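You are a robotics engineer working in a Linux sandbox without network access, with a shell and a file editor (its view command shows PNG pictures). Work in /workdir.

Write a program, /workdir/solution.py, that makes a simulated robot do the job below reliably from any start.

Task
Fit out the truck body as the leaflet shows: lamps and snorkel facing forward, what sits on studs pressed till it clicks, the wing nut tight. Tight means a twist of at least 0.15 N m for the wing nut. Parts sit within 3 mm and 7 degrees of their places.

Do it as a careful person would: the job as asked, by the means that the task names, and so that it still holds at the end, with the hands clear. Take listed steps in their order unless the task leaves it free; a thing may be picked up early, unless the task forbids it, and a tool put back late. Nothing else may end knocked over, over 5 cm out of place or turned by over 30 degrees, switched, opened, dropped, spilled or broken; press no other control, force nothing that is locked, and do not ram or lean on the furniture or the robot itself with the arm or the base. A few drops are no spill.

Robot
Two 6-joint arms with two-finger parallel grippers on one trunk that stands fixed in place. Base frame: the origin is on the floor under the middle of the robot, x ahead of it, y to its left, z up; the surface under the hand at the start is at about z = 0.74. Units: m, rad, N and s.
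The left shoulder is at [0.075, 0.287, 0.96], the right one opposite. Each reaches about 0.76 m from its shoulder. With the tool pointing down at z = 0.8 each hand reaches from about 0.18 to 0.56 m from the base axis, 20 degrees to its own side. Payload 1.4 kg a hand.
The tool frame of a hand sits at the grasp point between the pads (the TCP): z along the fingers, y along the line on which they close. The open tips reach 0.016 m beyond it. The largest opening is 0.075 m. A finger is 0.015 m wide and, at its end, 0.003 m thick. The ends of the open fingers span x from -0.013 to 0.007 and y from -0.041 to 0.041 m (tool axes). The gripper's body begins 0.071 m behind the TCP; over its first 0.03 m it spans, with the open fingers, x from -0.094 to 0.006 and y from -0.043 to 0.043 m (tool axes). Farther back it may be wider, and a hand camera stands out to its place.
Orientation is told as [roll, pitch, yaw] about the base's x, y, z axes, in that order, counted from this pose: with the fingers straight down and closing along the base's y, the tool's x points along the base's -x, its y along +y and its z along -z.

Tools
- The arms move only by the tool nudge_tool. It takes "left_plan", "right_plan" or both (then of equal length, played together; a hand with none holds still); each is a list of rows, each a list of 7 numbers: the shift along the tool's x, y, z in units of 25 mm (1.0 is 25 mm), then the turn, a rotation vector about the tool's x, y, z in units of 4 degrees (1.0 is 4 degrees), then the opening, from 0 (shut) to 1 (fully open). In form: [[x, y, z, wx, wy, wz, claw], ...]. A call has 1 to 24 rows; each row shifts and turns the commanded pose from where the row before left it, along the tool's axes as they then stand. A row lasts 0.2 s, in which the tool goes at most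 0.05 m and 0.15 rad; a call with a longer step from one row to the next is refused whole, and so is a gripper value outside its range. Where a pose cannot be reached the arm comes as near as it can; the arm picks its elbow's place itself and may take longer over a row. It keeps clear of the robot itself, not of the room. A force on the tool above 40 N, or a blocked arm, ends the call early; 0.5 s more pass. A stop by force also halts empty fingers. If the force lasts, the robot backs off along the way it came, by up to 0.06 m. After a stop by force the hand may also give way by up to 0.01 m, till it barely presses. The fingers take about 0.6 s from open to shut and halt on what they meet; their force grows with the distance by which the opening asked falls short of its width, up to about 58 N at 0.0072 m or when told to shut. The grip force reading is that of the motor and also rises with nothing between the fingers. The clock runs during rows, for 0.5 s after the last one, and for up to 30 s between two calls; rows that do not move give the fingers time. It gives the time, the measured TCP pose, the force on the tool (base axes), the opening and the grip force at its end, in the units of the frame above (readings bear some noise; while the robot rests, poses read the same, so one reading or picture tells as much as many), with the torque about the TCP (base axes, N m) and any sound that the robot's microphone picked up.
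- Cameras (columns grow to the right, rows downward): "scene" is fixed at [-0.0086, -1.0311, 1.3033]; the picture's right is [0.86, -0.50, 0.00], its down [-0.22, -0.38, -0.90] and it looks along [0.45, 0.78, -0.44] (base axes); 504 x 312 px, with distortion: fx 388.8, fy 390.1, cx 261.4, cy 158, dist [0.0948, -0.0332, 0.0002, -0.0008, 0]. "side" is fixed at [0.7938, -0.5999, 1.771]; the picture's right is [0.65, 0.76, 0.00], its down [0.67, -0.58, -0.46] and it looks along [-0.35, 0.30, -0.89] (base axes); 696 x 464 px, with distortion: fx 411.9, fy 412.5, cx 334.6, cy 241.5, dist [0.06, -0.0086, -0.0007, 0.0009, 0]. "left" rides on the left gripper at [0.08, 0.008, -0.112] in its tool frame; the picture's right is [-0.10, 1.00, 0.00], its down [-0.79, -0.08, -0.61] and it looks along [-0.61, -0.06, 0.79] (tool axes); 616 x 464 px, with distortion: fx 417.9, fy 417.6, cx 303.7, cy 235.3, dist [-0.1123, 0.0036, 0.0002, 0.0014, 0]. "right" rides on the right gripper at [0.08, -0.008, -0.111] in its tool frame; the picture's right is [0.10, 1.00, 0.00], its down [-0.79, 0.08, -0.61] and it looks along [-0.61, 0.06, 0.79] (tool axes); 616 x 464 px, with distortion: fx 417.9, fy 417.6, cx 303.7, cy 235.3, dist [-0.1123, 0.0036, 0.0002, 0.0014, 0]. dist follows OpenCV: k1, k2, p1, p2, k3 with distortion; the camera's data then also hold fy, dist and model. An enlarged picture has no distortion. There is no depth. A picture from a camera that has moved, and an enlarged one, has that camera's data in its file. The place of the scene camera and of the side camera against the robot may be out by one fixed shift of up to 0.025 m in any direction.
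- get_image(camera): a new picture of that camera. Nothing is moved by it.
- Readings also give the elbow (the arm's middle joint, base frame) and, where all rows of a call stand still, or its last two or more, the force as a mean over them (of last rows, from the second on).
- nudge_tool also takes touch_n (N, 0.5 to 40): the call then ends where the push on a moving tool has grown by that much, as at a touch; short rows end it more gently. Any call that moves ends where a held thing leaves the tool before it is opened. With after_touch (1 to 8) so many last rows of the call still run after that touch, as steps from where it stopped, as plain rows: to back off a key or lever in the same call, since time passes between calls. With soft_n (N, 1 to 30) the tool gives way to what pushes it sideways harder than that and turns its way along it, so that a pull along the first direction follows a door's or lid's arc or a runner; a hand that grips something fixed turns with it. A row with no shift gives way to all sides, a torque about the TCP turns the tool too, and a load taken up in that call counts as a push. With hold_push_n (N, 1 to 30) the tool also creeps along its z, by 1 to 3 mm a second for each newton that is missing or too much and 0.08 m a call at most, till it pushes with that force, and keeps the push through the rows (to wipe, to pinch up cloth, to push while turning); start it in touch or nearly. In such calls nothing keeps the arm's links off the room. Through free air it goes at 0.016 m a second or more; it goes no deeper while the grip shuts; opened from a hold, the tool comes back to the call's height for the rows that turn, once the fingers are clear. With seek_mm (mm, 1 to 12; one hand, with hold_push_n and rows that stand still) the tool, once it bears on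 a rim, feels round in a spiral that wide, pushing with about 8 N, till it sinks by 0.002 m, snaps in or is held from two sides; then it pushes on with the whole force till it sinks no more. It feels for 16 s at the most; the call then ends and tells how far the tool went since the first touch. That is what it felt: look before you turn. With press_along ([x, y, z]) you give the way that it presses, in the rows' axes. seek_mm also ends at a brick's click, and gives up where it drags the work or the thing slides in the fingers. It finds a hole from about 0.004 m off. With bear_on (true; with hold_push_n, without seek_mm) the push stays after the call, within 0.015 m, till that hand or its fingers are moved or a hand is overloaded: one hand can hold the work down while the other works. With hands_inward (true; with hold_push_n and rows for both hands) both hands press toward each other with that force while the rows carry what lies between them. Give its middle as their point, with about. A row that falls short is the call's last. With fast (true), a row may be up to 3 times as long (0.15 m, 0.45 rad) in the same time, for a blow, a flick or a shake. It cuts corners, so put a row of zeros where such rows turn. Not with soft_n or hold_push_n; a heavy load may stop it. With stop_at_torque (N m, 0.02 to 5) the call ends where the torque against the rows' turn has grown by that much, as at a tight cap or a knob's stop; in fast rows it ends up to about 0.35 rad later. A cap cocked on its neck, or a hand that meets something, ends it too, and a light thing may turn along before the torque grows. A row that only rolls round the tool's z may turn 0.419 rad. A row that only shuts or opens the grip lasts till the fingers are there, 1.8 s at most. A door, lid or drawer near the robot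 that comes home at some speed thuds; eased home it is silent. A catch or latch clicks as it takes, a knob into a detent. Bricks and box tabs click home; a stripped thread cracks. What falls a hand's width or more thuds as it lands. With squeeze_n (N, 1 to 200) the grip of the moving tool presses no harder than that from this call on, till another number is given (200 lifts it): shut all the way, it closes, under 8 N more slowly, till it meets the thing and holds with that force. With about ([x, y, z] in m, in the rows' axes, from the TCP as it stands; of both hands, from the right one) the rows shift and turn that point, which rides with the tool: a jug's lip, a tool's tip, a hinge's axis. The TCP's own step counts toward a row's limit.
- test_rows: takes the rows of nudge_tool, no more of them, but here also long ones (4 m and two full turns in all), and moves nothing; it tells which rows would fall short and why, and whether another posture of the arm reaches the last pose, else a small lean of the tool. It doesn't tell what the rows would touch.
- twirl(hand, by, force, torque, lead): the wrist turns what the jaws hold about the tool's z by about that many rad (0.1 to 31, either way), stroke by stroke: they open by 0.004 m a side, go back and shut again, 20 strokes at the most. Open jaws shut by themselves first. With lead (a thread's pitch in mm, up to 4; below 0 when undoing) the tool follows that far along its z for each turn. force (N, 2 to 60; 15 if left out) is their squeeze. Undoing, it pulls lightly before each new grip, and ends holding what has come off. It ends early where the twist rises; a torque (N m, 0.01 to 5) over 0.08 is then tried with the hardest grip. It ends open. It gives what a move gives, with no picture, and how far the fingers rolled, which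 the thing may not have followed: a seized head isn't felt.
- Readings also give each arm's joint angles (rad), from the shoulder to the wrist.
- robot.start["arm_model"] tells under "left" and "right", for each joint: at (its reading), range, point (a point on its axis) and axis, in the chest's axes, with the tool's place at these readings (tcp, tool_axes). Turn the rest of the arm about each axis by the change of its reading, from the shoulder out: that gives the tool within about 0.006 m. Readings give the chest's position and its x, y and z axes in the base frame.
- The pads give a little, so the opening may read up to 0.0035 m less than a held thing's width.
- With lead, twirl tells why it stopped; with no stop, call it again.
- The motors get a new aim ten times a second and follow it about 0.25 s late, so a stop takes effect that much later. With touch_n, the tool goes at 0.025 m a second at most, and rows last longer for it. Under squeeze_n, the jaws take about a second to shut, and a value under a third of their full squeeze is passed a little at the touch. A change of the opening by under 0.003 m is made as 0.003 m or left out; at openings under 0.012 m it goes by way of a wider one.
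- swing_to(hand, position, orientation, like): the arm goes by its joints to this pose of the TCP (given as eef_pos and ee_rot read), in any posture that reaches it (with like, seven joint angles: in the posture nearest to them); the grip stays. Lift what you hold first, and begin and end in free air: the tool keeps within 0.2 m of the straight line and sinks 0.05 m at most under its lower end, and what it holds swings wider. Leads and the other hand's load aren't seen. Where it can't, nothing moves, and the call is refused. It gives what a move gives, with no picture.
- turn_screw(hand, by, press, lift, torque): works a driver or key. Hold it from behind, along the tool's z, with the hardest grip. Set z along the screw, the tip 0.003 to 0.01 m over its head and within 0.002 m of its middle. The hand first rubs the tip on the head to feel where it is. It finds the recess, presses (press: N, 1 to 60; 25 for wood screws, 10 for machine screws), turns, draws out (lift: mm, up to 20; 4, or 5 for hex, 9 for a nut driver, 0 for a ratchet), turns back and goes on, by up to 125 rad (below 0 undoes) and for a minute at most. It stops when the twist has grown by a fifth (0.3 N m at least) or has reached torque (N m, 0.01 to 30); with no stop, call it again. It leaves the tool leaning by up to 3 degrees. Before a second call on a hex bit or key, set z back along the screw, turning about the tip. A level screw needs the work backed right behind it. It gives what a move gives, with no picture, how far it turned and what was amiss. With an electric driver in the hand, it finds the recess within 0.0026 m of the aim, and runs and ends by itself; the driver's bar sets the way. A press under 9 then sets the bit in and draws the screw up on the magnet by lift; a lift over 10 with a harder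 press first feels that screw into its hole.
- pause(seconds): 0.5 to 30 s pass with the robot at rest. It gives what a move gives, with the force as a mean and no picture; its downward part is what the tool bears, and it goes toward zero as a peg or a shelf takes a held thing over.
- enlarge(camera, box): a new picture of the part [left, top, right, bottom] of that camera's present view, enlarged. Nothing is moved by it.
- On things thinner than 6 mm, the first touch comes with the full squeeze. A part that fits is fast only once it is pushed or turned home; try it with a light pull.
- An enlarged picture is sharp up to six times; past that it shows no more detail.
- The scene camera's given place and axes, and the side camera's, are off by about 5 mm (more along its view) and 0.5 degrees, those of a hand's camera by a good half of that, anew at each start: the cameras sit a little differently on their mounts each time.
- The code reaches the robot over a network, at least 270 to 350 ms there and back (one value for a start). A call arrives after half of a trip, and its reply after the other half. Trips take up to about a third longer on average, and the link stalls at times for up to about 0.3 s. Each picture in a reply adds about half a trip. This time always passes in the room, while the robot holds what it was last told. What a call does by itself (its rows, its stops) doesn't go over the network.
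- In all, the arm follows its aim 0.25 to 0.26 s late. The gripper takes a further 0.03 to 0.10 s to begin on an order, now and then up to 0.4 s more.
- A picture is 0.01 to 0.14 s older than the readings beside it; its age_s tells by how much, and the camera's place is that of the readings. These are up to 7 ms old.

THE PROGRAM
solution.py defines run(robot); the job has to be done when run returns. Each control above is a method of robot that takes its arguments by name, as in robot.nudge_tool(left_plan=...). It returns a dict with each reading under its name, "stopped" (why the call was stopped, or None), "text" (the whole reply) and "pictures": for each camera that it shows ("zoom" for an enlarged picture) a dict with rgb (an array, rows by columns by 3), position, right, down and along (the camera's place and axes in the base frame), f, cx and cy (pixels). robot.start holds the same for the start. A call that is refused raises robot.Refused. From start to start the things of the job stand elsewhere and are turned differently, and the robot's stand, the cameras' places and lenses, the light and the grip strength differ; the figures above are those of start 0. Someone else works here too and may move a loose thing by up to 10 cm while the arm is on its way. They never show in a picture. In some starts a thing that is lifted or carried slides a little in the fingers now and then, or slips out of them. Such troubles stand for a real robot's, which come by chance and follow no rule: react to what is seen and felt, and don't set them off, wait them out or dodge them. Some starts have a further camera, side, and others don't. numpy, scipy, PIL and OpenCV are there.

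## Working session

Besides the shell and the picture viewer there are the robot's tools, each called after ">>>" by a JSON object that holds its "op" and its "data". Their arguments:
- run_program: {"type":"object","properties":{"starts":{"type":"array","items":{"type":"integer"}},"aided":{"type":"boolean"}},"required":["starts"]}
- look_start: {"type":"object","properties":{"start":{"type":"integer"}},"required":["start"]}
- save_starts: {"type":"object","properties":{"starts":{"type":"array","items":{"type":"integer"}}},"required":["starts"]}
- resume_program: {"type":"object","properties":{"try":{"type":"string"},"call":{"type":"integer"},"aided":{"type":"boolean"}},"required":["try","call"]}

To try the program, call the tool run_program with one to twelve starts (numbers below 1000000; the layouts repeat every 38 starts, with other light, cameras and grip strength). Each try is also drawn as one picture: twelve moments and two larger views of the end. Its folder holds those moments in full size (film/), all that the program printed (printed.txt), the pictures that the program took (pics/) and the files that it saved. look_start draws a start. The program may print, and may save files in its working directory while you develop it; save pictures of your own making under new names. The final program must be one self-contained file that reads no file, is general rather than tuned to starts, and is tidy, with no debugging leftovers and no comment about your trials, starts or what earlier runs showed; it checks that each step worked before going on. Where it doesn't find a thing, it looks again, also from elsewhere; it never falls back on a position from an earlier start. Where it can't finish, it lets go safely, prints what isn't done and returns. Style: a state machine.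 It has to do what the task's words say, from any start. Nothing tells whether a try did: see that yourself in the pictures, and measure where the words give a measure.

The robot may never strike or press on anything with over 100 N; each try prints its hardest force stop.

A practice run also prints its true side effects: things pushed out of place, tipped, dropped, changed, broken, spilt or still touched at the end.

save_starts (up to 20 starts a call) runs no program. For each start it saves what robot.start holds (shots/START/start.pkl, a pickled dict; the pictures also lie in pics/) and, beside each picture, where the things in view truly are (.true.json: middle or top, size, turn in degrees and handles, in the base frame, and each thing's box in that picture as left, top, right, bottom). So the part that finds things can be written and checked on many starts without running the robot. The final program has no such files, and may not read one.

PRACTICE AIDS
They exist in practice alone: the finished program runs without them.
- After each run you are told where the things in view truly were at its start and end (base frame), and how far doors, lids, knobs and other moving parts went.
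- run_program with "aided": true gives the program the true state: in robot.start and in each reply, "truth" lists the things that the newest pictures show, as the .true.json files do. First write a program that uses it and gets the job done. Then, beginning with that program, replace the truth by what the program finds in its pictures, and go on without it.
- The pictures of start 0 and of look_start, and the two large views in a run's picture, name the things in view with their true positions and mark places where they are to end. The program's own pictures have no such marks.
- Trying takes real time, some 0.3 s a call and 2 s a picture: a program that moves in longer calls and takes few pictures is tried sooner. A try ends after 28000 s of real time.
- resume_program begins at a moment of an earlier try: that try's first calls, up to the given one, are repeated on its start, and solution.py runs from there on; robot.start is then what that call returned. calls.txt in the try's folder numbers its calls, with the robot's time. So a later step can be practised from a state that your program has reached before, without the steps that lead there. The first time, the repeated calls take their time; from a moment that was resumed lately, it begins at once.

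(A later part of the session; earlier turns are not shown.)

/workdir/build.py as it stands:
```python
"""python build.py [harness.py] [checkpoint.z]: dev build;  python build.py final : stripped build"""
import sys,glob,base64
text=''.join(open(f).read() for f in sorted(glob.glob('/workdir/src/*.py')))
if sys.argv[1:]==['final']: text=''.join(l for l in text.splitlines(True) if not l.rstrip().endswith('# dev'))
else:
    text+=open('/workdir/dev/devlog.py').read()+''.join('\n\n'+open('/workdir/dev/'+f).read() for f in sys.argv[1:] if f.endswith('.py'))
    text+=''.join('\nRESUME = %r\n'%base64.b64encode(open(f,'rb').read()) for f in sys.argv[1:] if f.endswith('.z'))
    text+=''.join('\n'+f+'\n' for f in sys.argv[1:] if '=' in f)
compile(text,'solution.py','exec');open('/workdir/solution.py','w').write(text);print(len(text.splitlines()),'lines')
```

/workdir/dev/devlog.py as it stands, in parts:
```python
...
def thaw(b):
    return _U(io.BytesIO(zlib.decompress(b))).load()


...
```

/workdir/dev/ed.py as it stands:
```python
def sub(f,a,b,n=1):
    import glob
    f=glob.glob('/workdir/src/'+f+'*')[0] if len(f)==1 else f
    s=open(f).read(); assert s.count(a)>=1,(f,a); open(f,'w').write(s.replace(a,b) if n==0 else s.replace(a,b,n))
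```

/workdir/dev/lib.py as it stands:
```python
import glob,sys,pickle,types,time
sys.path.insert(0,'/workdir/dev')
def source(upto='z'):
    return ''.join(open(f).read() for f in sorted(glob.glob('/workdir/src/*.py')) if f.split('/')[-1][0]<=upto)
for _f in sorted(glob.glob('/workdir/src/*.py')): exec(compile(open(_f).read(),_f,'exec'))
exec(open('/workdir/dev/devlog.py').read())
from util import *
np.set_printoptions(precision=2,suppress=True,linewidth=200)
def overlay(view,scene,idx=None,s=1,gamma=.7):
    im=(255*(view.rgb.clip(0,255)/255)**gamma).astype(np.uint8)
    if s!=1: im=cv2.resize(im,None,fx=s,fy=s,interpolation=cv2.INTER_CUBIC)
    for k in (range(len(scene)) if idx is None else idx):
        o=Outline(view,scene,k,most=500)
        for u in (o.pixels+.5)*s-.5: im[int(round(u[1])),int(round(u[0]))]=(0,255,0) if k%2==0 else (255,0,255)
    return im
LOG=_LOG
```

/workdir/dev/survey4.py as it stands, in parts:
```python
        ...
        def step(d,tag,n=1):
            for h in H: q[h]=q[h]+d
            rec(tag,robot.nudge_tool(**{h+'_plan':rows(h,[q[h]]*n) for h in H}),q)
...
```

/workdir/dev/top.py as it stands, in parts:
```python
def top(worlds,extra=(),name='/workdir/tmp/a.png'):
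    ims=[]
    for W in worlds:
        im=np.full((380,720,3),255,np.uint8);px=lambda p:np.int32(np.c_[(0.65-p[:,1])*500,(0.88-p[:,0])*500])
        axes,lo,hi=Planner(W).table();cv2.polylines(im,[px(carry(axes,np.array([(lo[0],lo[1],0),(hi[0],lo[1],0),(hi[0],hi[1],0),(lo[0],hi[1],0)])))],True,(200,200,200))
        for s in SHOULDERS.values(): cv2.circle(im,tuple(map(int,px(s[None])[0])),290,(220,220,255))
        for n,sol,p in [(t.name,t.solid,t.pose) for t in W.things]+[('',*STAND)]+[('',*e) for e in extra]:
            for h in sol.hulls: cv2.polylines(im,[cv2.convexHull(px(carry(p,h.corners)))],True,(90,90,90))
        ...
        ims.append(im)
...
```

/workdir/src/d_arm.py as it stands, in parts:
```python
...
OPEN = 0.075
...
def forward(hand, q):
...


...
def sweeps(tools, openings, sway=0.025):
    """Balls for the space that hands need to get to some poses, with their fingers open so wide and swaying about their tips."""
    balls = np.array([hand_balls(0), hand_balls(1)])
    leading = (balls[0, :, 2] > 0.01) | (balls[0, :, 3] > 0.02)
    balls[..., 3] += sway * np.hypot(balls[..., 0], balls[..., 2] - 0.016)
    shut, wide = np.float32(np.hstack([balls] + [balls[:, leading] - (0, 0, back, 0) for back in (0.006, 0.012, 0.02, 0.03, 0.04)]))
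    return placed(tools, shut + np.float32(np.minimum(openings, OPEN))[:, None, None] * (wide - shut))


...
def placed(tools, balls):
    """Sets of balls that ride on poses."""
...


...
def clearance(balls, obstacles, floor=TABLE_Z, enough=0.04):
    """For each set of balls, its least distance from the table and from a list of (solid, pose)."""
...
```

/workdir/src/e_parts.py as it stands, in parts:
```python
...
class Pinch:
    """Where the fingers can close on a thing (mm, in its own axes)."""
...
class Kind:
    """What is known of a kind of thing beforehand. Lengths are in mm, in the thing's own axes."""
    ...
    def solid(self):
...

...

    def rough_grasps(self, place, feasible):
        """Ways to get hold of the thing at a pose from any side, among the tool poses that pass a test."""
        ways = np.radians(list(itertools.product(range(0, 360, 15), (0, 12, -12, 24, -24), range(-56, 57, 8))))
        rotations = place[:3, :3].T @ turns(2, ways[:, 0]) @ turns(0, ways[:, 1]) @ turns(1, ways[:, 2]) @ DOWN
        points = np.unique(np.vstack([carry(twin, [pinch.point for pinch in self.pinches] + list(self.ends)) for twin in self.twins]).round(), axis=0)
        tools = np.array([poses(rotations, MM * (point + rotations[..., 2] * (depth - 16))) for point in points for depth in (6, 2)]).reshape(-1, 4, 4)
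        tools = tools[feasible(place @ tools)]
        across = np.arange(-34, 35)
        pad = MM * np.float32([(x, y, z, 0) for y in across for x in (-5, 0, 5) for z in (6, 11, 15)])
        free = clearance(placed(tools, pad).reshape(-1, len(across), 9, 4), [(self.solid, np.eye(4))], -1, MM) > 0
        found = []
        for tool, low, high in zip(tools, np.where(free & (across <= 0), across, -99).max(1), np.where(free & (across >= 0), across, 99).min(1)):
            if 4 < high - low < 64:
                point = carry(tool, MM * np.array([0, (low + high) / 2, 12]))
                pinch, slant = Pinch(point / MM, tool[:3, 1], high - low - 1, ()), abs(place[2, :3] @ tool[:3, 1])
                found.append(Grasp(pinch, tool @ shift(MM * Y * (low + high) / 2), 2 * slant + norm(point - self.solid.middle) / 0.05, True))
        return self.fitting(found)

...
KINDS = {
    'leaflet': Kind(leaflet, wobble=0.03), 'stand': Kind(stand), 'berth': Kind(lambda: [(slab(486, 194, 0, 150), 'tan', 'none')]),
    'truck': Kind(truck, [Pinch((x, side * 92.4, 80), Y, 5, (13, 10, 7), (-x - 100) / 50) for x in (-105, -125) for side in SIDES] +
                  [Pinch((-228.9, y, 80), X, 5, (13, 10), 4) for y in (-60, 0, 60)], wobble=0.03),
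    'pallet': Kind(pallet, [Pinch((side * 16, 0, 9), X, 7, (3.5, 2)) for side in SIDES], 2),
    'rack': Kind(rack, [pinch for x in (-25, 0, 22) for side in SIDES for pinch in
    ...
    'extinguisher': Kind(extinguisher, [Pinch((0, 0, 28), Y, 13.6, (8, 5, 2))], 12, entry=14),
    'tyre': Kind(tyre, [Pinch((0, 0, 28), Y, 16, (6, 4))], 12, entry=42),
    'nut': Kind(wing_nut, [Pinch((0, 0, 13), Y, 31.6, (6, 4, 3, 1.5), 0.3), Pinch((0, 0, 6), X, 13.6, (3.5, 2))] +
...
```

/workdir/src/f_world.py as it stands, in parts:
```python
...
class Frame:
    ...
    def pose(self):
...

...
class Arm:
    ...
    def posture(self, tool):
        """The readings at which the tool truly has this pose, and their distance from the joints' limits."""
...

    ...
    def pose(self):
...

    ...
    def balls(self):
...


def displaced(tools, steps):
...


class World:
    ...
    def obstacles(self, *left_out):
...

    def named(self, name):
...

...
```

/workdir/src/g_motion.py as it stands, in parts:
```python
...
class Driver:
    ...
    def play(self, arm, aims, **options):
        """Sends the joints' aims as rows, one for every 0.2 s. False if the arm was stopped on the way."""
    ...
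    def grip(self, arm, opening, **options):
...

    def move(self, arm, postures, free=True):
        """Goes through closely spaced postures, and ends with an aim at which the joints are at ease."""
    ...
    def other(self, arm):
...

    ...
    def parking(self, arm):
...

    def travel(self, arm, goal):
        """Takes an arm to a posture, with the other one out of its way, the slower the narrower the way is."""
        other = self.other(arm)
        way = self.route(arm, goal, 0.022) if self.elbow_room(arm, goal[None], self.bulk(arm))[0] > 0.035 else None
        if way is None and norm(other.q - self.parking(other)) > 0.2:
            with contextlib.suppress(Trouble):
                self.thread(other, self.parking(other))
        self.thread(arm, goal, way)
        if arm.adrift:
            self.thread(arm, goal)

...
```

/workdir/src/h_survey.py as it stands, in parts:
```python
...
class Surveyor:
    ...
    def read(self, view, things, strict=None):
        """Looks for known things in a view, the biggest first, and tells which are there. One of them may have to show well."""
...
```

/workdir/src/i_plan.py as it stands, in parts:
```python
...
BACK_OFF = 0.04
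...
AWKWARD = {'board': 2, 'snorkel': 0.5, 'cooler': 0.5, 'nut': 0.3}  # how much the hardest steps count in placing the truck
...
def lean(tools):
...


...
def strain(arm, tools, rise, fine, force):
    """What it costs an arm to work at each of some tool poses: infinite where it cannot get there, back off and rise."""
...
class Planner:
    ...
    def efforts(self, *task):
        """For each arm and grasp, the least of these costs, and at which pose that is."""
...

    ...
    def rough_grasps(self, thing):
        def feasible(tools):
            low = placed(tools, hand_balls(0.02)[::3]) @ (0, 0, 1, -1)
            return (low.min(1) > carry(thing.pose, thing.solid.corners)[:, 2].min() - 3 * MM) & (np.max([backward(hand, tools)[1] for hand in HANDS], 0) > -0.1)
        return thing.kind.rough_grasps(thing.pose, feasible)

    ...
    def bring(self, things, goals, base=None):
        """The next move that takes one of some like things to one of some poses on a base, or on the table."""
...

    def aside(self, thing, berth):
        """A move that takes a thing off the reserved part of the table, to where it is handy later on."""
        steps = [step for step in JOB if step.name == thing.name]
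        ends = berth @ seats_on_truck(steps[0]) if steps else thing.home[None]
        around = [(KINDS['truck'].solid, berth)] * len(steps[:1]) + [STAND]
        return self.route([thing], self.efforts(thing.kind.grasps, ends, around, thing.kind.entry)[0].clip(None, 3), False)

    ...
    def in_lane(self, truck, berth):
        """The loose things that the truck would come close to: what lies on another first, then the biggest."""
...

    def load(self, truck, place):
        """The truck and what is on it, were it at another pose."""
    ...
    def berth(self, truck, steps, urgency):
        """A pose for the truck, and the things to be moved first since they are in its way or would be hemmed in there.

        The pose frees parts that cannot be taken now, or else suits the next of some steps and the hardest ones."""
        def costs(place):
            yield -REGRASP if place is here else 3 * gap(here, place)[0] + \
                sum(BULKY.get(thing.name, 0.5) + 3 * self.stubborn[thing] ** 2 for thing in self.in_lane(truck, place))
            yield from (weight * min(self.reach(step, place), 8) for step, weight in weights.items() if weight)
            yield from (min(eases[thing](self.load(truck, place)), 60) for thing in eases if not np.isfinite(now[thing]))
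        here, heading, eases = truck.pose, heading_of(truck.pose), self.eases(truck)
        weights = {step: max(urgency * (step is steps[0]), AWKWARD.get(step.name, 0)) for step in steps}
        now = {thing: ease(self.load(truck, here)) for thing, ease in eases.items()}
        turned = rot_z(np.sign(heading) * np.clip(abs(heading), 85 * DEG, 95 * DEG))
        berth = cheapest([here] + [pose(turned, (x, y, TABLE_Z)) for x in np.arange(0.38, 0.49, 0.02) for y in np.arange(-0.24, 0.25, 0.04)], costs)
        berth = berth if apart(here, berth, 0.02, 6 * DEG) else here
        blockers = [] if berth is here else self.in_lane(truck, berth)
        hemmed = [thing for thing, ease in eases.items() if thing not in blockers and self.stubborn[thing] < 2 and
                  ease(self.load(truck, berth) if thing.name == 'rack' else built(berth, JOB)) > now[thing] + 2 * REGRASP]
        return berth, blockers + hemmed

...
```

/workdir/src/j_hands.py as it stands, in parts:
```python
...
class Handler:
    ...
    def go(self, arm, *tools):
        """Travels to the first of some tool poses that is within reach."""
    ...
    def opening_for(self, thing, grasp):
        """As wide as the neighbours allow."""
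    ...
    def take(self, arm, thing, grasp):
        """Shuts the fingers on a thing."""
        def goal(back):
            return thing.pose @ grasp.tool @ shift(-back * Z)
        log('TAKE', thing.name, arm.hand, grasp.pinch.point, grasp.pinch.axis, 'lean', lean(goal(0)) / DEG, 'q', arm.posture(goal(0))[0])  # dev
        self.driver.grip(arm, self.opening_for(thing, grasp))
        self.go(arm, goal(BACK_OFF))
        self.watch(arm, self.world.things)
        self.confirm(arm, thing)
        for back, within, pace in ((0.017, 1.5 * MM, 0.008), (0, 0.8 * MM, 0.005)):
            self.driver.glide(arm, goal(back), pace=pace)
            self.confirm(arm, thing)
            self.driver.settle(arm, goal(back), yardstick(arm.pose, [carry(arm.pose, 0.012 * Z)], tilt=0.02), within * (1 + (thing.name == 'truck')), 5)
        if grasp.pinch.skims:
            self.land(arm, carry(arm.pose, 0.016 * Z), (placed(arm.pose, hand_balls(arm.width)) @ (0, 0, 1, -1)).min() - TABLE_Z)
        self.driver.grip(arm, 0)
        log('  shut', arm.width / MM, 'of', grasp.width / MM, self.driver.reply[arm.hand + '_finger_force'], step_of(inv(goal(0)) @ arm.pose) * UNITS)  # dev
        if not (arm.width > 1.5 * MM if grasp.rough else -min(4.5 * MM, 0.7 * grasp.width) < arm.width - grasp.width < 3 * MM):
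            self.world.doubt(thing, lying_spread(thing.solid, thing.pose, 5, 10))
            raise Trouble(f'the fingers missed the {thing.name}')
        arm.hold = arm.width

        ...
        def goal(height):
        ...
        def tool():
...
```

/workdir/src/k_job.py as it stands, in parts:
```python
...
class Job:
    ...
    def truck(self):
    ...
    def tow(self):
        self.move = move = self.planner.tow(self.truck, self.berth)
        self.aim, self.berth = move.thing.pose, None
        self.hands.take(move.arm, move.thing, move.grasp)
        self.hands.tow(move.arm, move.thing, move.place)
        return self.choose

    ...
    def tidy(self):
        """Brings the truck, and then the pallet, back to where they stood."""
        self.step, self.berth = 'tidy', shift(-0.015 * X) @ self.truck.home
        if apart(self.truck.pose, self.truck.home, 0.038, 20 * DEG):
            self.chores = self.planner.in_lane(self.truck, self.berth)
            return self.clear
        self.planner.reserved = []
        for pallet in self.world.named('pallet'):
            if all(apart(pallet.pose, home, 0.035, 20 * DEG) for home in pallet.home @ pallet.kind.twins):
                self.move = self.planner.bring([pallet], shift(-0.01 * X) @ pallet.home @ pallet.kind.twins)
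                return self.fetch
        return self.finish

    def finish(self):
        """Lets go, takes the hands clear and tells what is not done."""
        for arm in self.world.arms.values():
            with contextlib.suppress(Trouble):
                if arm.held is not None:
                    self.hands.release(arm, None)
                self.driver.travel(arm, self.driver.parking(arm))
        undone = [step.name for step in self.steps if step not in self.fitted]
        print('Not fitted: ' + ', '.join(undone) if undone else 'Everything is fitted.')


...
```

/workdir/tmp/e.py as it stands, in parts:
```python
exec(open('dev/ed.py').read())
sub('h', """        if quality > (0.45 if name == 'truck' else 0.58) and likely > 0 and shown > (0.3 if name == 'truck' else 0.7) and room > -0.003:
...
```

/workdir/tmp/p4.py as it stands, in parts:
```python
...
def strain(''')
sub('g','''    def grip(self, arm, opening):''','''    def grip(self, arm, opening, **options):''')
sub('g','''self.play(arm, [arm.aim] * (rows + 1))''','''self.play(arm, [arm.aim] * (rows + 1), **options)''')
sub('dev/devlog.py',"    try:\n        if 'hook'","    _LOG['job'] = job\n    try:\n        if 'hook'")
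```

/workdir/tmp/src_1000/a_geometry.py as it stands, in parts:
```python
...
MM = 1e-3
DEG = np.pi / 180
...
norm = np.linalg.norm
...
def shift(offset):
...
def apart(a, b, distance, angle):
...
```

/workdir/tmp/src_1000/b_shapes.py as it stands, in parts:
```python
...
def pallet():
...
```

```bash
cd /workdir; cat > tmp/e1.py <<'EOF'
exec(open('dev/ed.py').read())
sub('d', '''    leading = (balls[0, :, 2] > 0.01) | (balls[0, :, 3] > 0.02)
    balls[..., 3] += sway * np.hypot(balls[..., 0], balls[..., 2] - 0.016)
    shut, wide = np.float32(np.hstack([balls] + [balls[:, leading] - (0, 0, back, 0) for back in (0.006, 0.012, 0.02, 0.03, 0.04)]))
''', '''    tips, rim = balls[0, :, 2] > 0.01, (balls[0, :, 3] > 0.02) | (balls[0, :, 3] > 0) & (np.abs(balls[0, :, 1]) > 0.03)
    balls[..., 3] += sway * np.hypot(balls[..., 0], balls[..., 2] - 0.016)
    trail = [balls[:, which] - (0, 0, back * MM, 0) for which, backs in ((tips, (6, 12, 20, 30, 40)), (rim, (14, 28, 40))) for back in backs]
    shut, wide = np.float32(np.hstack([balls] + trail))
''')
sub('e', """'tyre': Kind(tyre, [Pinch((0, 0, 28), Y, 16, (6, 4))], 12, entry=42),""", """'tyre': Kind(tyre, [Pinch((0, 0, 28), Y, 16, (6, 4))], 12, entry=42, ends=((35, 0, 27),)),""")
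sub('j', '''        self.driver.grip(arm, self.opening_for(thing, grasp))
        self.go(arm, goal(BACK_OFF))
''', '''        opening = self.opening_for(thing, grasp)
        self.driver.grip(arm, min(opening, arm.opening))
        self.go(arm, goal(BACK_OFF))
        self.driver.grip(arm, opening)
''')
sub('k', '''        self.aim, self.berth = move.thing.pose, None
''', '''        self.aim, self.berth = move.thing.pose, None
        self.driver.park(self.driver.other(move.arm))
''')
sub('k', '''                self.driver.travel(arm, self.driver.parking(arm))
''', '''                self.driver.park(arm)
''')
sub('g', '''    def travel(self, arm, goal):''', '''    def park(self, arm):
        if norm(arm.q - self.parking(arm)) > 0.2:
            self.travel(arm, self.parking(arm))

    def travel(self, arm, goal):''')
sub('k', '''                self.move = self.planner.bring([pallet], shift(-0.01 * X) @ pallet.home @ pallet.kind.twins)
''', '''                self.move = self.planner.homeward(pallet)
''')
sub('i', '''    def aside(self, thing, berth):''', '''    def homeward(self, thing):
        """The next move that takes a thing back to about where it stood."""
        steps = np.array(list(itertools.product((0, -0.016, 0.016), (0, -0.016, 0.016), [0], [0], [0], (0, -0.2, 0.2))))
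        places = displaced(thing.home, steps[np.abs(steps).sum(1).argsort()])
        room = clearance(placed(places, thing.solid.balls), self.world.obstacles(thing), 0, 0.01)
        return self.bring([thing], (places[room > room.max() - 0.003][:, None] @ thing.kind.twins).reshape(-1, 4, 4))

    def aside(self, thing, berth):''')
EOF
python tmp/e1.py; sed -n '/def grip/,/^$/p' src/g_motion.py; sleep 420; cat tmp/dryA.txt tmp/dryB.txt | cut -c1-330 | awk '($1>9 && $1<19) || $1>27'
```

```text
    def grip(self, arm, opening, **options):
        rows = 1 + int(abs(opening - arm.width) / 0.025)
        arm.opening = min(opening, OPEN)
        self.play(arm, [arm.aim] * (rows + 1), **options)

10 BAD 8 83s t1356 puts 12 P snorkel 99 [ 0.57 -0.1 ]->[ 0.38 -0.16] tow {choose: no hold on the snorkel was found}*6
11 OK  17 83s t2608 puts 20  fuel can 99 [ 0.54 -0.14]->[ 0.42 -0.2 ] tow*3 [ 0.42 -0.2 ]->[ 0.42 -0.24] rescue:fuel can rescue:board rescue:case stroke180/6
12 OK  17 53s t2342 puts 17 P bull bar 99 [ 0.5  -0.17]->[ 0.42 -0.16] tow*3 rescue:bull bar lax11 [ 0.42 -0.16]->[ 0.38 -0.24] stroke165/0
13 OK  17 59s t2512 puts 19  board 99 [ 0.44 -0.14]->[0.42 0.16] lax11*2 tow*2 rescue:board stroke180/6
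14 BAD 17 61s t2450 puts 18 P pallet 99 [ 0.47 -0.25]->[0.44 0.16] tow*2 stroke180/6 {tidy: no way to move the pallet was found}*6
15 OK  17 52s t2653 puts 20 P lamp 99 [ 0.53 -0.03]->[0.4  0.24] tow*2 rescue:lamp lax11 stroke180/0
16 OK  17 37s t2438 puts 17  lamp 3.4 [ 0.56 -0.1 ]->[ 0.44 -0.24] tow*2 lax11 stroke180/6
17 BAD 17 48s t2041 puts 13  pallet 99 [ 0.47 -0.2 ]->[ 0.4 -0.2]*2 {clear: no hold on the pallet was found}*2 lax11*2 {choose: no hold on the lamp was found} [ 0.47 -0.2 ]->[ 0.46 -0.24] tow*2 rescue:lamp stroke105/12
18 BAD 15 47s t2205 puts 18 P tyre 99 [ 0.57 -0.15]->[ 0.38 -0.2 ] tow rescue:cooler {choose: no hold on the tyre was found}*6
28 OK  17 68s t2880 puts 24 P tyre 99 [ 0.55 -0.14]->[0.4  0.24] hit:truck tow*2 rescue:board rescue:tyre stroke180/6
29 BAD 17 75s t2685 puts 22 P nut 99 [ 0.5  -0.23]->[ 0.42 -0.24] rescue:board tow*2 arms {put_down: no free way for the left arm} rescue:nut stroke180/6
30 BAD 17 57s t2646 puts 22 P lamp 99 [ 0.53 -0.2 ]->[ 0.42 -0.24] tow*2 rescue:lamp {choose: no way to move the board was found}*3 stroke180/6
31 OK  17 45s t2261 puts 17 P nut 99 [ 0.52 -0.04]->[0.38 0.04] tow*2 rescue:nut stroke180/6
32 BAD 17 66s t2417 puts 18 P pallet 99 [ 0.47 -0.15]->[0.46 0.24] tow*2 rescue:bull bar stroke180/6 {tidy: no way to move the pallet was found}*6
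33 BAD 17 67s t3333 puts 31 P board 99 [ 0.6  -0.11]->[ 0.38 -0.16] tow*2 {choose: no way to move the board was found}*3 lax11 stroke165/0
34 OK  17 35s t2583 puts 20 P lamp 4.7 [0.67 0.04]->[0.38 0.12] tow*2 stroke180/6
35 BAD 17 52s t2582 puts 21 P pallet 99 [ 0.47 -0.05]->[ 0.4  -0.12] rescue:lamp tow*2 {choose: no way to move the board was found}*2 lax11*3 stroke180/6 {tidy: no way to move the pallet was found}*4
36 BAD 17 49s t2636 puts 23  pallet 99 [ 0.42 -0.08]->[0.44 0.24] tow rescue:board rescue:nut stroke180/6 {clear: no hold on the pallet was found}*6
```

```bash
cd /workdir; cat > tmp/e1.py <<'EOF'
exec(open('dev/ed.py').read())
sub('g', '''    def grip(self, arm, opening, **options):
        rows = 1 + int(abs(opening - arm.width) / 0.025)
        arm.opening = min(opening, OPEN)
        self.play(arm, [arm.aim] * (rows + 1), **options)
''', '''    def grip(self, arm, opening):
        if min(opening, OPEN) != arm.opening:
            arm.opening = min(opening, OPEN)
            self.play(arm, [arm.aim] * (2 + int(abs(opening - arm.width) / 0.025)))
''')
EOF
python tmp/e1.py; grep -n "\.grip(" src/*.py | cut -c1-140; grep -h "snorkel" tmp/dry10_[012].txt | cut -c1-160 | head -4; export OMP_NUM_THREADS=1;  rm -f tmp/a.png; cat > tmp/t9.py <<'EOF'
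exec(open('/workdir/dev/lib.py').read());exec(open('/workdir/dev/top.py').read())
Ws=[]
for k in sys.argv[1:]:
    job=thaw(open(f'/workdir/tmp/tr_{k}.z','rb').read()); Ws.append(job.world)
top(Ws,[ (t.solid,t.home) for t in Ws[0].named('pallet')][:0])
EOF
python build.py;python tmp/t9.py 10_3 17_3 36_3 29_3 14_3 32_3 2>&1 | tail -3
```

```text
src/j_hands.py:53:        self.driver.grip(arm, min(opening, arm.opening))
src/j_hands.py:55:        self.driver.grip(arm, opening)
src/j_hands.py:64:        self.driver.grip(arm, 0)
src/j_hands.py:95:        self.driver.grip(arm, max(arm.width + 8 * MM, 0.013))
src/j_hands.py:171:                self.driver.grip(arm, max(arm.width + 8 * MM, 0.013))
src/j_hands.py:300:        self.driver.grip(arm, 0)
src/j_hands.py:343:        self.driver.grip(arm, (WINGS.width + 7) * MM)
src/j_hands.py:353:            self.driver.grip(arm, 0)
src/j_hands.py:359:            self.driver.grip(arm, (WINGS.width + 7) * MM)
1174.8 PLAN snorkel direct inf best inf further 0.00 take inf final 0.06 1
1174.8 PLAN rescue snorkel 1.73 2.26
1174.8 TAKE snorkel right [0.44 1.26 4.43] [0.82 0.03 0.57] lean 48.00 q [-0.12 1.35 0.74 0.18 1.66 0.04]
1207.2 PUT snorkel [0.33 -0.51 0.75] lean 48.00
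3241 lines
```

View /workdir/tmp/a.png

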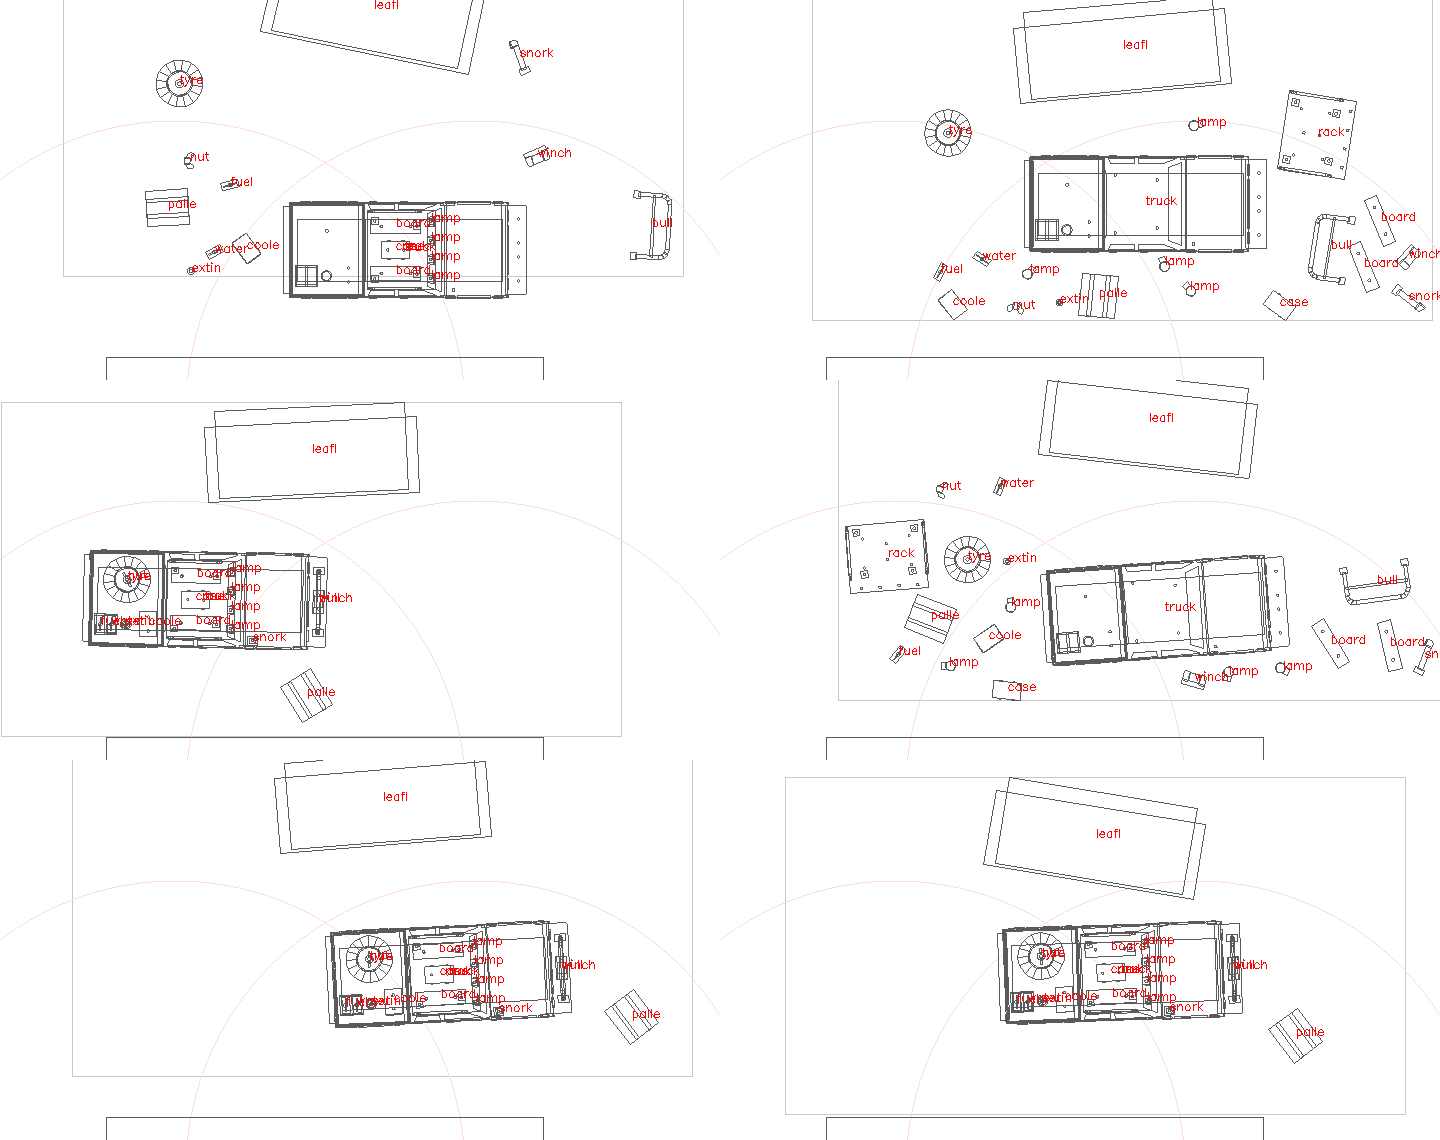

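```bash
cd /workdir; export OMP_NUM_THREADS=1; cat > tmp/t10.py <<'EOF'
exec(open('/workdir/dev/lib.py').read())
LOG['file']=sys.stdout
for k,name in (('10_3','snorkel'),('6_3','tyre'),('18_3','tyre')):
    job=thaw(open(f'/workdir/tmp/tr_{k}.z','rb').read());W=job.world;P=job.planner
    t=W.named(name)[0];t.kind=KINDS[name]
    for rep in range(2):
        r=P.rough_grasps(t);c=P.efforts(r,t.pose[None],W.obstacles(t))[0]+r.costs
        print(k,len(r),c.min(1),np.isfinite(c).sum())
        tools=t.pose@r.tools
        for a in W.arms.values():
            q,m=a.posture(tools);b=m.argsort()[::-1][:2]
            if m.max()>-.2: print('  ',m[b],q[b].round(2).tolist(),lean(tools[b])/DEG,strain(a,tools[b],.015,False,0), (a.pose[:3,3]-forward(a.hand,a.q)[:3,3])/MM)
            a.errors[:]=0
EOF
python tmp/t10.py 2>&1 | tail -30; grep -n "ranges\|\"range\"\|'range'" dev/*.py | head -3; python - <<'EOF'
import pickle
s=pickle.load(open('/workdir/shots/0/start.pkl','rb'))
print([j['range'] for j in s['arm_model']['right']['joints']] if 'joints' in s['arm_model']['right'] else s['arm_model']['right'])
EOF
```

```text
10_3 64 [inf inf] 0
   [0.5  0.47] [[-0.15, 1.31, 1.0, -0.19, 1.41, -0.56], [-0.16, 1.33, 0.97, -0.17, 1.61, 0.54]] [59.28 59.28] [0.93 0.95] [-9.85 -5.31  1.44]
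10_3 64 [ inf 2.85] 1
   [0.61 0.57] [[-0.14, 1.25, 1.11, -0.25, 1.45, -0.56], [-0.16, 1.27, 1.07, -0.23, 1.66, 0.54]] [59.28 59.28] [0.88 0.89] [0. 0. 0.]
6_3 4 [inf inf] 0
   [0.47 0.26] [[0.09, 1.29, 0.97, -0.09, 1.6, 0.57], [0.14, 1.37, 0.76, 0.09, 1.75, 0.43]] [59.28 56.84] [0.96 1.21] [ -1.1  -15.93   2.66]
6_3 4 [inf inf] 0
   [0.43 0.22] [[0.09, 1.29, 0.93, -0.12, 1.64, 0.53], [0.13, 1.37, 0.72, 0.07, 1.78, 0.39]] [59.28 56.84] [0.97 1.37] [0. 0. 0.]
18_3 11 [2.38  inf] 8
   [0.53 0.5 ] [[0.01, 1.25, 1.03, -0.1, 1.98, 0.75], [0.0, 1.27, 1.0, -0.15, 1.32, -0.65]] [59.28 59.28] [0.92 0.93] [-0.13  0.47  6.2 ]
18_3 11 [2.41  inf] 7
   [0.49 0.46] [[0.02, 1.26, 0.99, -0.08, 2.02, 0.79], [0.01, 1.28, 0.96, -0.12, 1.36, -0.62]] [59.28 59.28] [0.93 0.96] [0. 0. 0.]
{'at': [0.18413, 0.10594, 0.0, 1.62944, 1.40534, 1.5591, 0.1789], 'range': [[-2.58309, 3.01942], [-1.53589, 2.05949], [0.0, 0.0], [0.03491, 3.05433], [-1.53589, 1.53589], [0.03491, 3.10669], [-2.05949, 2.05949]], 'point': [[0.06, -0.3, -0.0409], [0.0797, -0.2963, 0.0], [0.0797, -0.2963, 0.0], [0.1071, -0.2912, 0.2625], [0.3544, -0.2452, 0.2816], [0.3933, -0.2379, 0.2076], [0.3544, -0.2448, 0.1723]], 'axis': [[0.0, 0.0, 1.0], [-0.1831, 0.9831, 0.0], [0.0, 0.0, 0.0], [-0.1831, 0.9831, 0.0], [-0.1831, 0.9831, 0.0], [-0.9831, -0.1831, -0.0009], [-0.0013, 0.0117, -0.9999]], 'slides': [False, False, False, False, False, False, False], 'tcp': [0.3102, -0.2435, 0.0414], 'tool_axes': [[-1.0, -0.0052, 0.0012], [-0.0052, 0.9999, 0.0117], [-0.0013, 0.0117, -0.9999]]}
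```

```bash
cd /workdir; export OMP_NUM_THREADS=1; cat > tmp/e1.py <<'EOF'
exec(open('dev/ed.py').read())
sub('e', '''    def rough_grasps(self, place, feasible):
        """Ways to get hold of the thing at a pose from any side, among the tool poses that pass a test."""''',
'''    def rough_grasps(self, place, feasible, random):
        """Ways to get hold of the thing at a pose from any side, among the tool poses that pass a test; if few do, also close to those."""''')
sub('e', '''        tools = tools[feasible(place @ tools)]
''', '''        tools = tools[feasible(place @ tools)]
        if 0 < len(tools) < 1000:
            others = displaced(random.choice(tools, 4000), random.normal(0, np.repeat((1.5 * MM, 5 * DEG), 3), (4000, 6)))
            tools = np.vstack([tools, others[feasible(place @ others)]])
''')
sub('i', '''        return thing.kind.rough_grasps(thing.pose, feasible)''', '''        return thing.kind.rough_grasps(thing.pose, feasible, self.random)''')
sub('i', '''(0, -0.016, 0.016), (0, -0.016, 0.016), [0], [0], [0], (0, -0.2, 0.2)''', '''(0, -0.02, 0.02), (0, -0.02, 0.02), [0], [0], [0], (0, -0.33, 0.33)''')
sub('k', '''        self.step, self.berth = 'tidy', shift(-0.015 * X) @ self.truck.home
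        if apart(self.truck.pose, self.truck.home, 0.038, 20 * DEG):
            self.chores = self.planner.in_lane(self.truck, self.berth)
''', '''        self.step, truck = 'tidy', self.truck
        if apart(truck.pose, truck.home, 0.038, 20 * DEG):
            berths = sorted((shift(way * 0.015 * X) @ truck.home for way in (-1, 0, 1)), key=lambda berth: abs(berth[0, 3] - 0.52))
            self.berth = min(berths, key=lambda berth: len(self.planner.in_lane(truck, berth)))
            self.chores = self.planner.in_lane(truck, self.berth)
''')
sub('k', '''home, 0.035, 20 * DEG) for home''', '''home, 0.04, 26 * DEG) for home''')
EOF
python tmp/e1.py; python build.py; cat > tmp/t10.py <<'EOF'
exec(open('/workdir/dev/lib.py').read())
LOG['file']=sys.stdout
rng=np.random.default_rng(1)
for k,name in (('10_3','snorkel'),('6_3','tyre'),('18_3','tyre')):
    job=thaw(open(f'/workdir/tmp/tr_{k}.z','rb').read());W=job.world;P=job.planner
    t=W.named(name)[0];t.kind=KINDS[name]
    for rep in range(5):
        t0=time.time()
        r=P.rough_grasps(t);c=P.efforts(r,t.pose[None],W.obstacles(t))[0]+r.costs
        a,g=np.unravel_index(c.argmin(),c.shape);arm=P.arms[a];tool=t.pose@r.tools[g]
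        print(k,len(r),c.min(1),np.isfinite(c).sum(),'q',arm.posture(tool)[0],'lean',lean(tool)/DEG,'slant',tool[2,1].round(2),r[g].pinch.point,r[g].pinch.width,round(time.time()-t0,1))
        for a in W.arms.values(): a.errors[:-6]=(rng.normal(size=len(a.DOUBTS))*a.DOUBTS)[:-6]
EOF
python tmp/t10.py 2>&1 | tail -30
```

```text
3246 lines
10_3 1164 [ inf 2.48] 2 q [-0.12  1.34  0.81  0.11  1.82  0.8 ] lean 53.38559020359481 slant 0.44 [2.53 7.24 4.13] 15 0.3
10_3 1137 [inf 2.3] 5 q [-0.08  1.38  0.73  0.23  1.68  0.17] lean 50.18494624283243 slant 0.07 [3.49 3.25 2.21] 20 0.4
10_3 1162 [ inf 2.13] 17 q [-0.09  1.29  0.84  0.07  1.77 -0.02] lean 51.949135547118026 slant -0.17 [0.72 6.39 3.89] 22 0.4
10_3 1099 [ inf 2.04] 10 q [-0.17  1.36  0.81  0.13  1.53  0.21] lean 51.69739986635933 slant 0.1 [-1.28  6.8   6.03] 21 0.4
10_3 1105 [ inf 1.81] 16 q [-0.11  1.35  0.72  0.2   1.7   0.04] lean 48.0 slant -0.0 [0.44 1.26 4.43] 22 0.4
6_3 51 [2.52  inf] 19 q [0.18 1.29 0.86 0.2  1.95 0.96] lean 52.62866021829846 slant 0.43 [33.13 14.8  27.94] 29 0.5
6_3 65 [2.42  inf] 16 q [0.15 1.26 0.92 0.15 1.73 0.84] lean 51.39531074967658 slant 0.46 [32.64  0.91 25.99] 39 0.5
6_3 48 [2.32  inf] 16 q [ 0.16  1.22  1.02 -0.03  1.48 -0.58] lean 52.550507196832974 slant -0.39 [37.66 -1.06 26.2 ] 61 0.4
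6_3 53 [2.27  inf] 20 q [ 0.15  1.28  0.93 -0.06  1.36 -0.5 ] lean 57.40830985118156 slant -0.29 [  2.09 -35.26  29.84] 27 0.5
6_3 50 [2.41  inf] 10 q [0.15 1.28 0.86 0.08 1.82 0.71] lean 54.131769546723255 slant 0.39 [29.87 17.37 27.01] 30 0.4
18_3 78 [2.19  inf] 41 q [0.   1.3  0.85 0.09 1.94 0.58] lean 55.349049911705464 slant 0.25 [-30.14 -15.45  29.84] 28 0.4
18_3 58 [2.36  inf] 36 q [ 0.02  1.28  0.87 -0.02  1.33 -0.51] lean 55.60623357149393 slant -0.32 [-0.48 35.42 28.63] 27 0.4
18_3 63 [2.39  inf] 33 q [-0.06  1.31  0.88  0.11  1.69  0.58] lean 52.31779828836313 slant 0.41 [-28.59 -17.72  25.78] 33 0.5
18_3 70 [2.43  inf] 23 q [ 0.03  1.28  0.83  0.14  1.4  -0.61] lean 52.14423091984527 slant -0.39 [-18.43  29.23  29.59] 31 0.5
18_3 76 [2.36  inf] 44 q [0.01 1.32 0.79 0.07 1.86 0.67] lean 52.90446678160025 slant 0.31 [-29.94 -16.76  28.17] 29 0.5
```

```bash
cd /workdir; export OMP_NUM_THREADS=1; pkill -f dry.py; tail -1 tmp/dryB.txt | cut -c1-300; (FAILS=6 python dev/dry.py 3 1 2 6 10 14 17 > tmp/dryA.txt 2>&1 &) ; FAILS=6 python dev/dry.py 3 18 23 24 32 35 36 > tmp/dryB.txt 2>&1 ; sleep 20; cat tmp/dryA.txt tmp/dryB.txt | cut -c1-420
```

```text
37 OK  17 49s t2552 puts 20 P nut 99 [ 0.53 -0.11]->[ 0.38 -0.12] tow*2 rescue:lamp rescue:nut stroke180/6
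1 OK  17 42s t2300 puts 16 P cooler 99 [ 0.47 -0.15]->[ 0.38 -0.2 ] tow*2 lax5 rescue:cooler stroke180/6
2 OK  17 47s t2483 puts 18  fuel can 99 [ 0.41 -0.04]->[0.4  0.24] tow*2 rescue:board lax11 rescue:fuel can stroke180/6
6 OK  17 40s t2803 puts 22 P tyre 99 [0.58 0.07]->[0.38 0.12] tow*2 rescue:tyre stroke180/6
10 OK  17 39s t2581 puts 20 P snorkel 99 [ 0.57 -0.1 ]->[ 0.38 -0.16] tow*2 rescue:snorkel stroke180/6
14 OK  17 32s t2295 puts 15  lamp 6.8 [ 0.47 -0.25]->[0.44 0.16] tow*2 stroke180/6
17 BAD 17 43s t2087 puts 13  pallet 99 [ 0.47 -0.2 ]->[ 0.4 -0.2]*2 {clear: no hold on the pallet was found}*2 lax11*2 {choose: no hold on the lamp was found} [ 0.47 -0.2 ]->[ 0.46 -0.24] tow*2 rescue:lamp stroke105/12
18 BAD 17 50s t2663 puts 21 P tyre 99 [ 0.57 -0.15]->[ 0.38 -0.2 ] tow*2 {choose: no way to move the board was found} rescue:cooler rescue:tyre stroke180/6
23 BAD 17 57s t2797 puts 23 P lamp 99 [ 0.52 -0.1 ]->[0.38 0.08] tow*3 rescue:lamp {choose: no way to move the board was found}*3 [0.38 0.08]->[0.38 0.  ] rescue:fuel can stroke180/6
24 OK  17 37s t2655 puts 21 P lamp 3.5 [ 0.54 -0.21]->[ 0.38 -0.24] tow*2 lax11 stroke165/0
32 OK  17 42s t2425 puts 17  bull bar 99 [ 0.47 -0.15]->[0.46 0.24] tow*2 rescue:bull bar stroke180/6
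35 BAD 17 37s t2307 puts 15 P lamp 99 [ 0.47 -0.05]->[ 0.4  -0.12] rescue:lamp tow*3 {choose: no way to move the board was found}*3 [ 0.4  -0.12]->[ 0.38 -0.04] stroke180/6
36 OK  17 45s t2820 puts 23  nut 99 [ 0.42 -0.08]->[0.44 0.24] tow*2 rescue:board lax11 rescue:nut stroke180/6
```

```bash
cd /workdir; export OMP_NUM_THREADS=1; cat > tmp/e1.py <<'EOF'
exec(open('dev/ed.py').read())
sub('i', """        weights = {step: max(urgency * (step is steps[0]), AWKWARD.get(step.name, 0)) for step in steps}
""", """        weights = {step: AWKWARD.get(step.name, 0) for step in steps}
        weights[steps[0]] = urgency * max(weights[steps[0]], 1)
""")
EOF
python tmp/e1.py; rm -rf tmp/src_1140; cp -r src tmp/src_1140; python build.py 'FAILS=12' 'WALL=85' 'DUMP=False'; sed -n '/^def keep(/,/^def /p' dev/devlog.py; grep -n "DUMP" dev/devlog.py; df -h /workdir | tail -1; du -sh runs; free -m | head -2
```

```text
3253 lines
def keep(job, tag=''):
    n = getattr(job.driver.robot, 'count', 0)
    job.driver.reply = {k: v for k, v in job.driver.reply.items() if k not in ('pictures', 'truth')}
    open(f'j{n:04d}_{len(job.fitted)}{tag}.z', 'wb').write(freeze((job, n))); log('== keep', n, len(job.fitted), tag, 'wall', round(time.time() - _LOG.setdefault('wall', time.time())), 'cpu', round(time.process_time()), 'span', job.world.span)
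    if time.time() - _LOG['wall'] > 60 * globals().get('WALL', 999): raise SystemExit
    if len(job.fitted) >= globals().get('UNTIL', 99) or sum(job.failures.values()) >= globals().get('FAILS', 99): raise SystemExit


def run(robot):
37:    if name and globals().get('DUMP', True):
/dev/vda        252G  7.4G   74G  10% /
5.0G	runs
               total        used        free      shared  buff/cache   available
Mem:            3984         391        3512          13         344        3593
```

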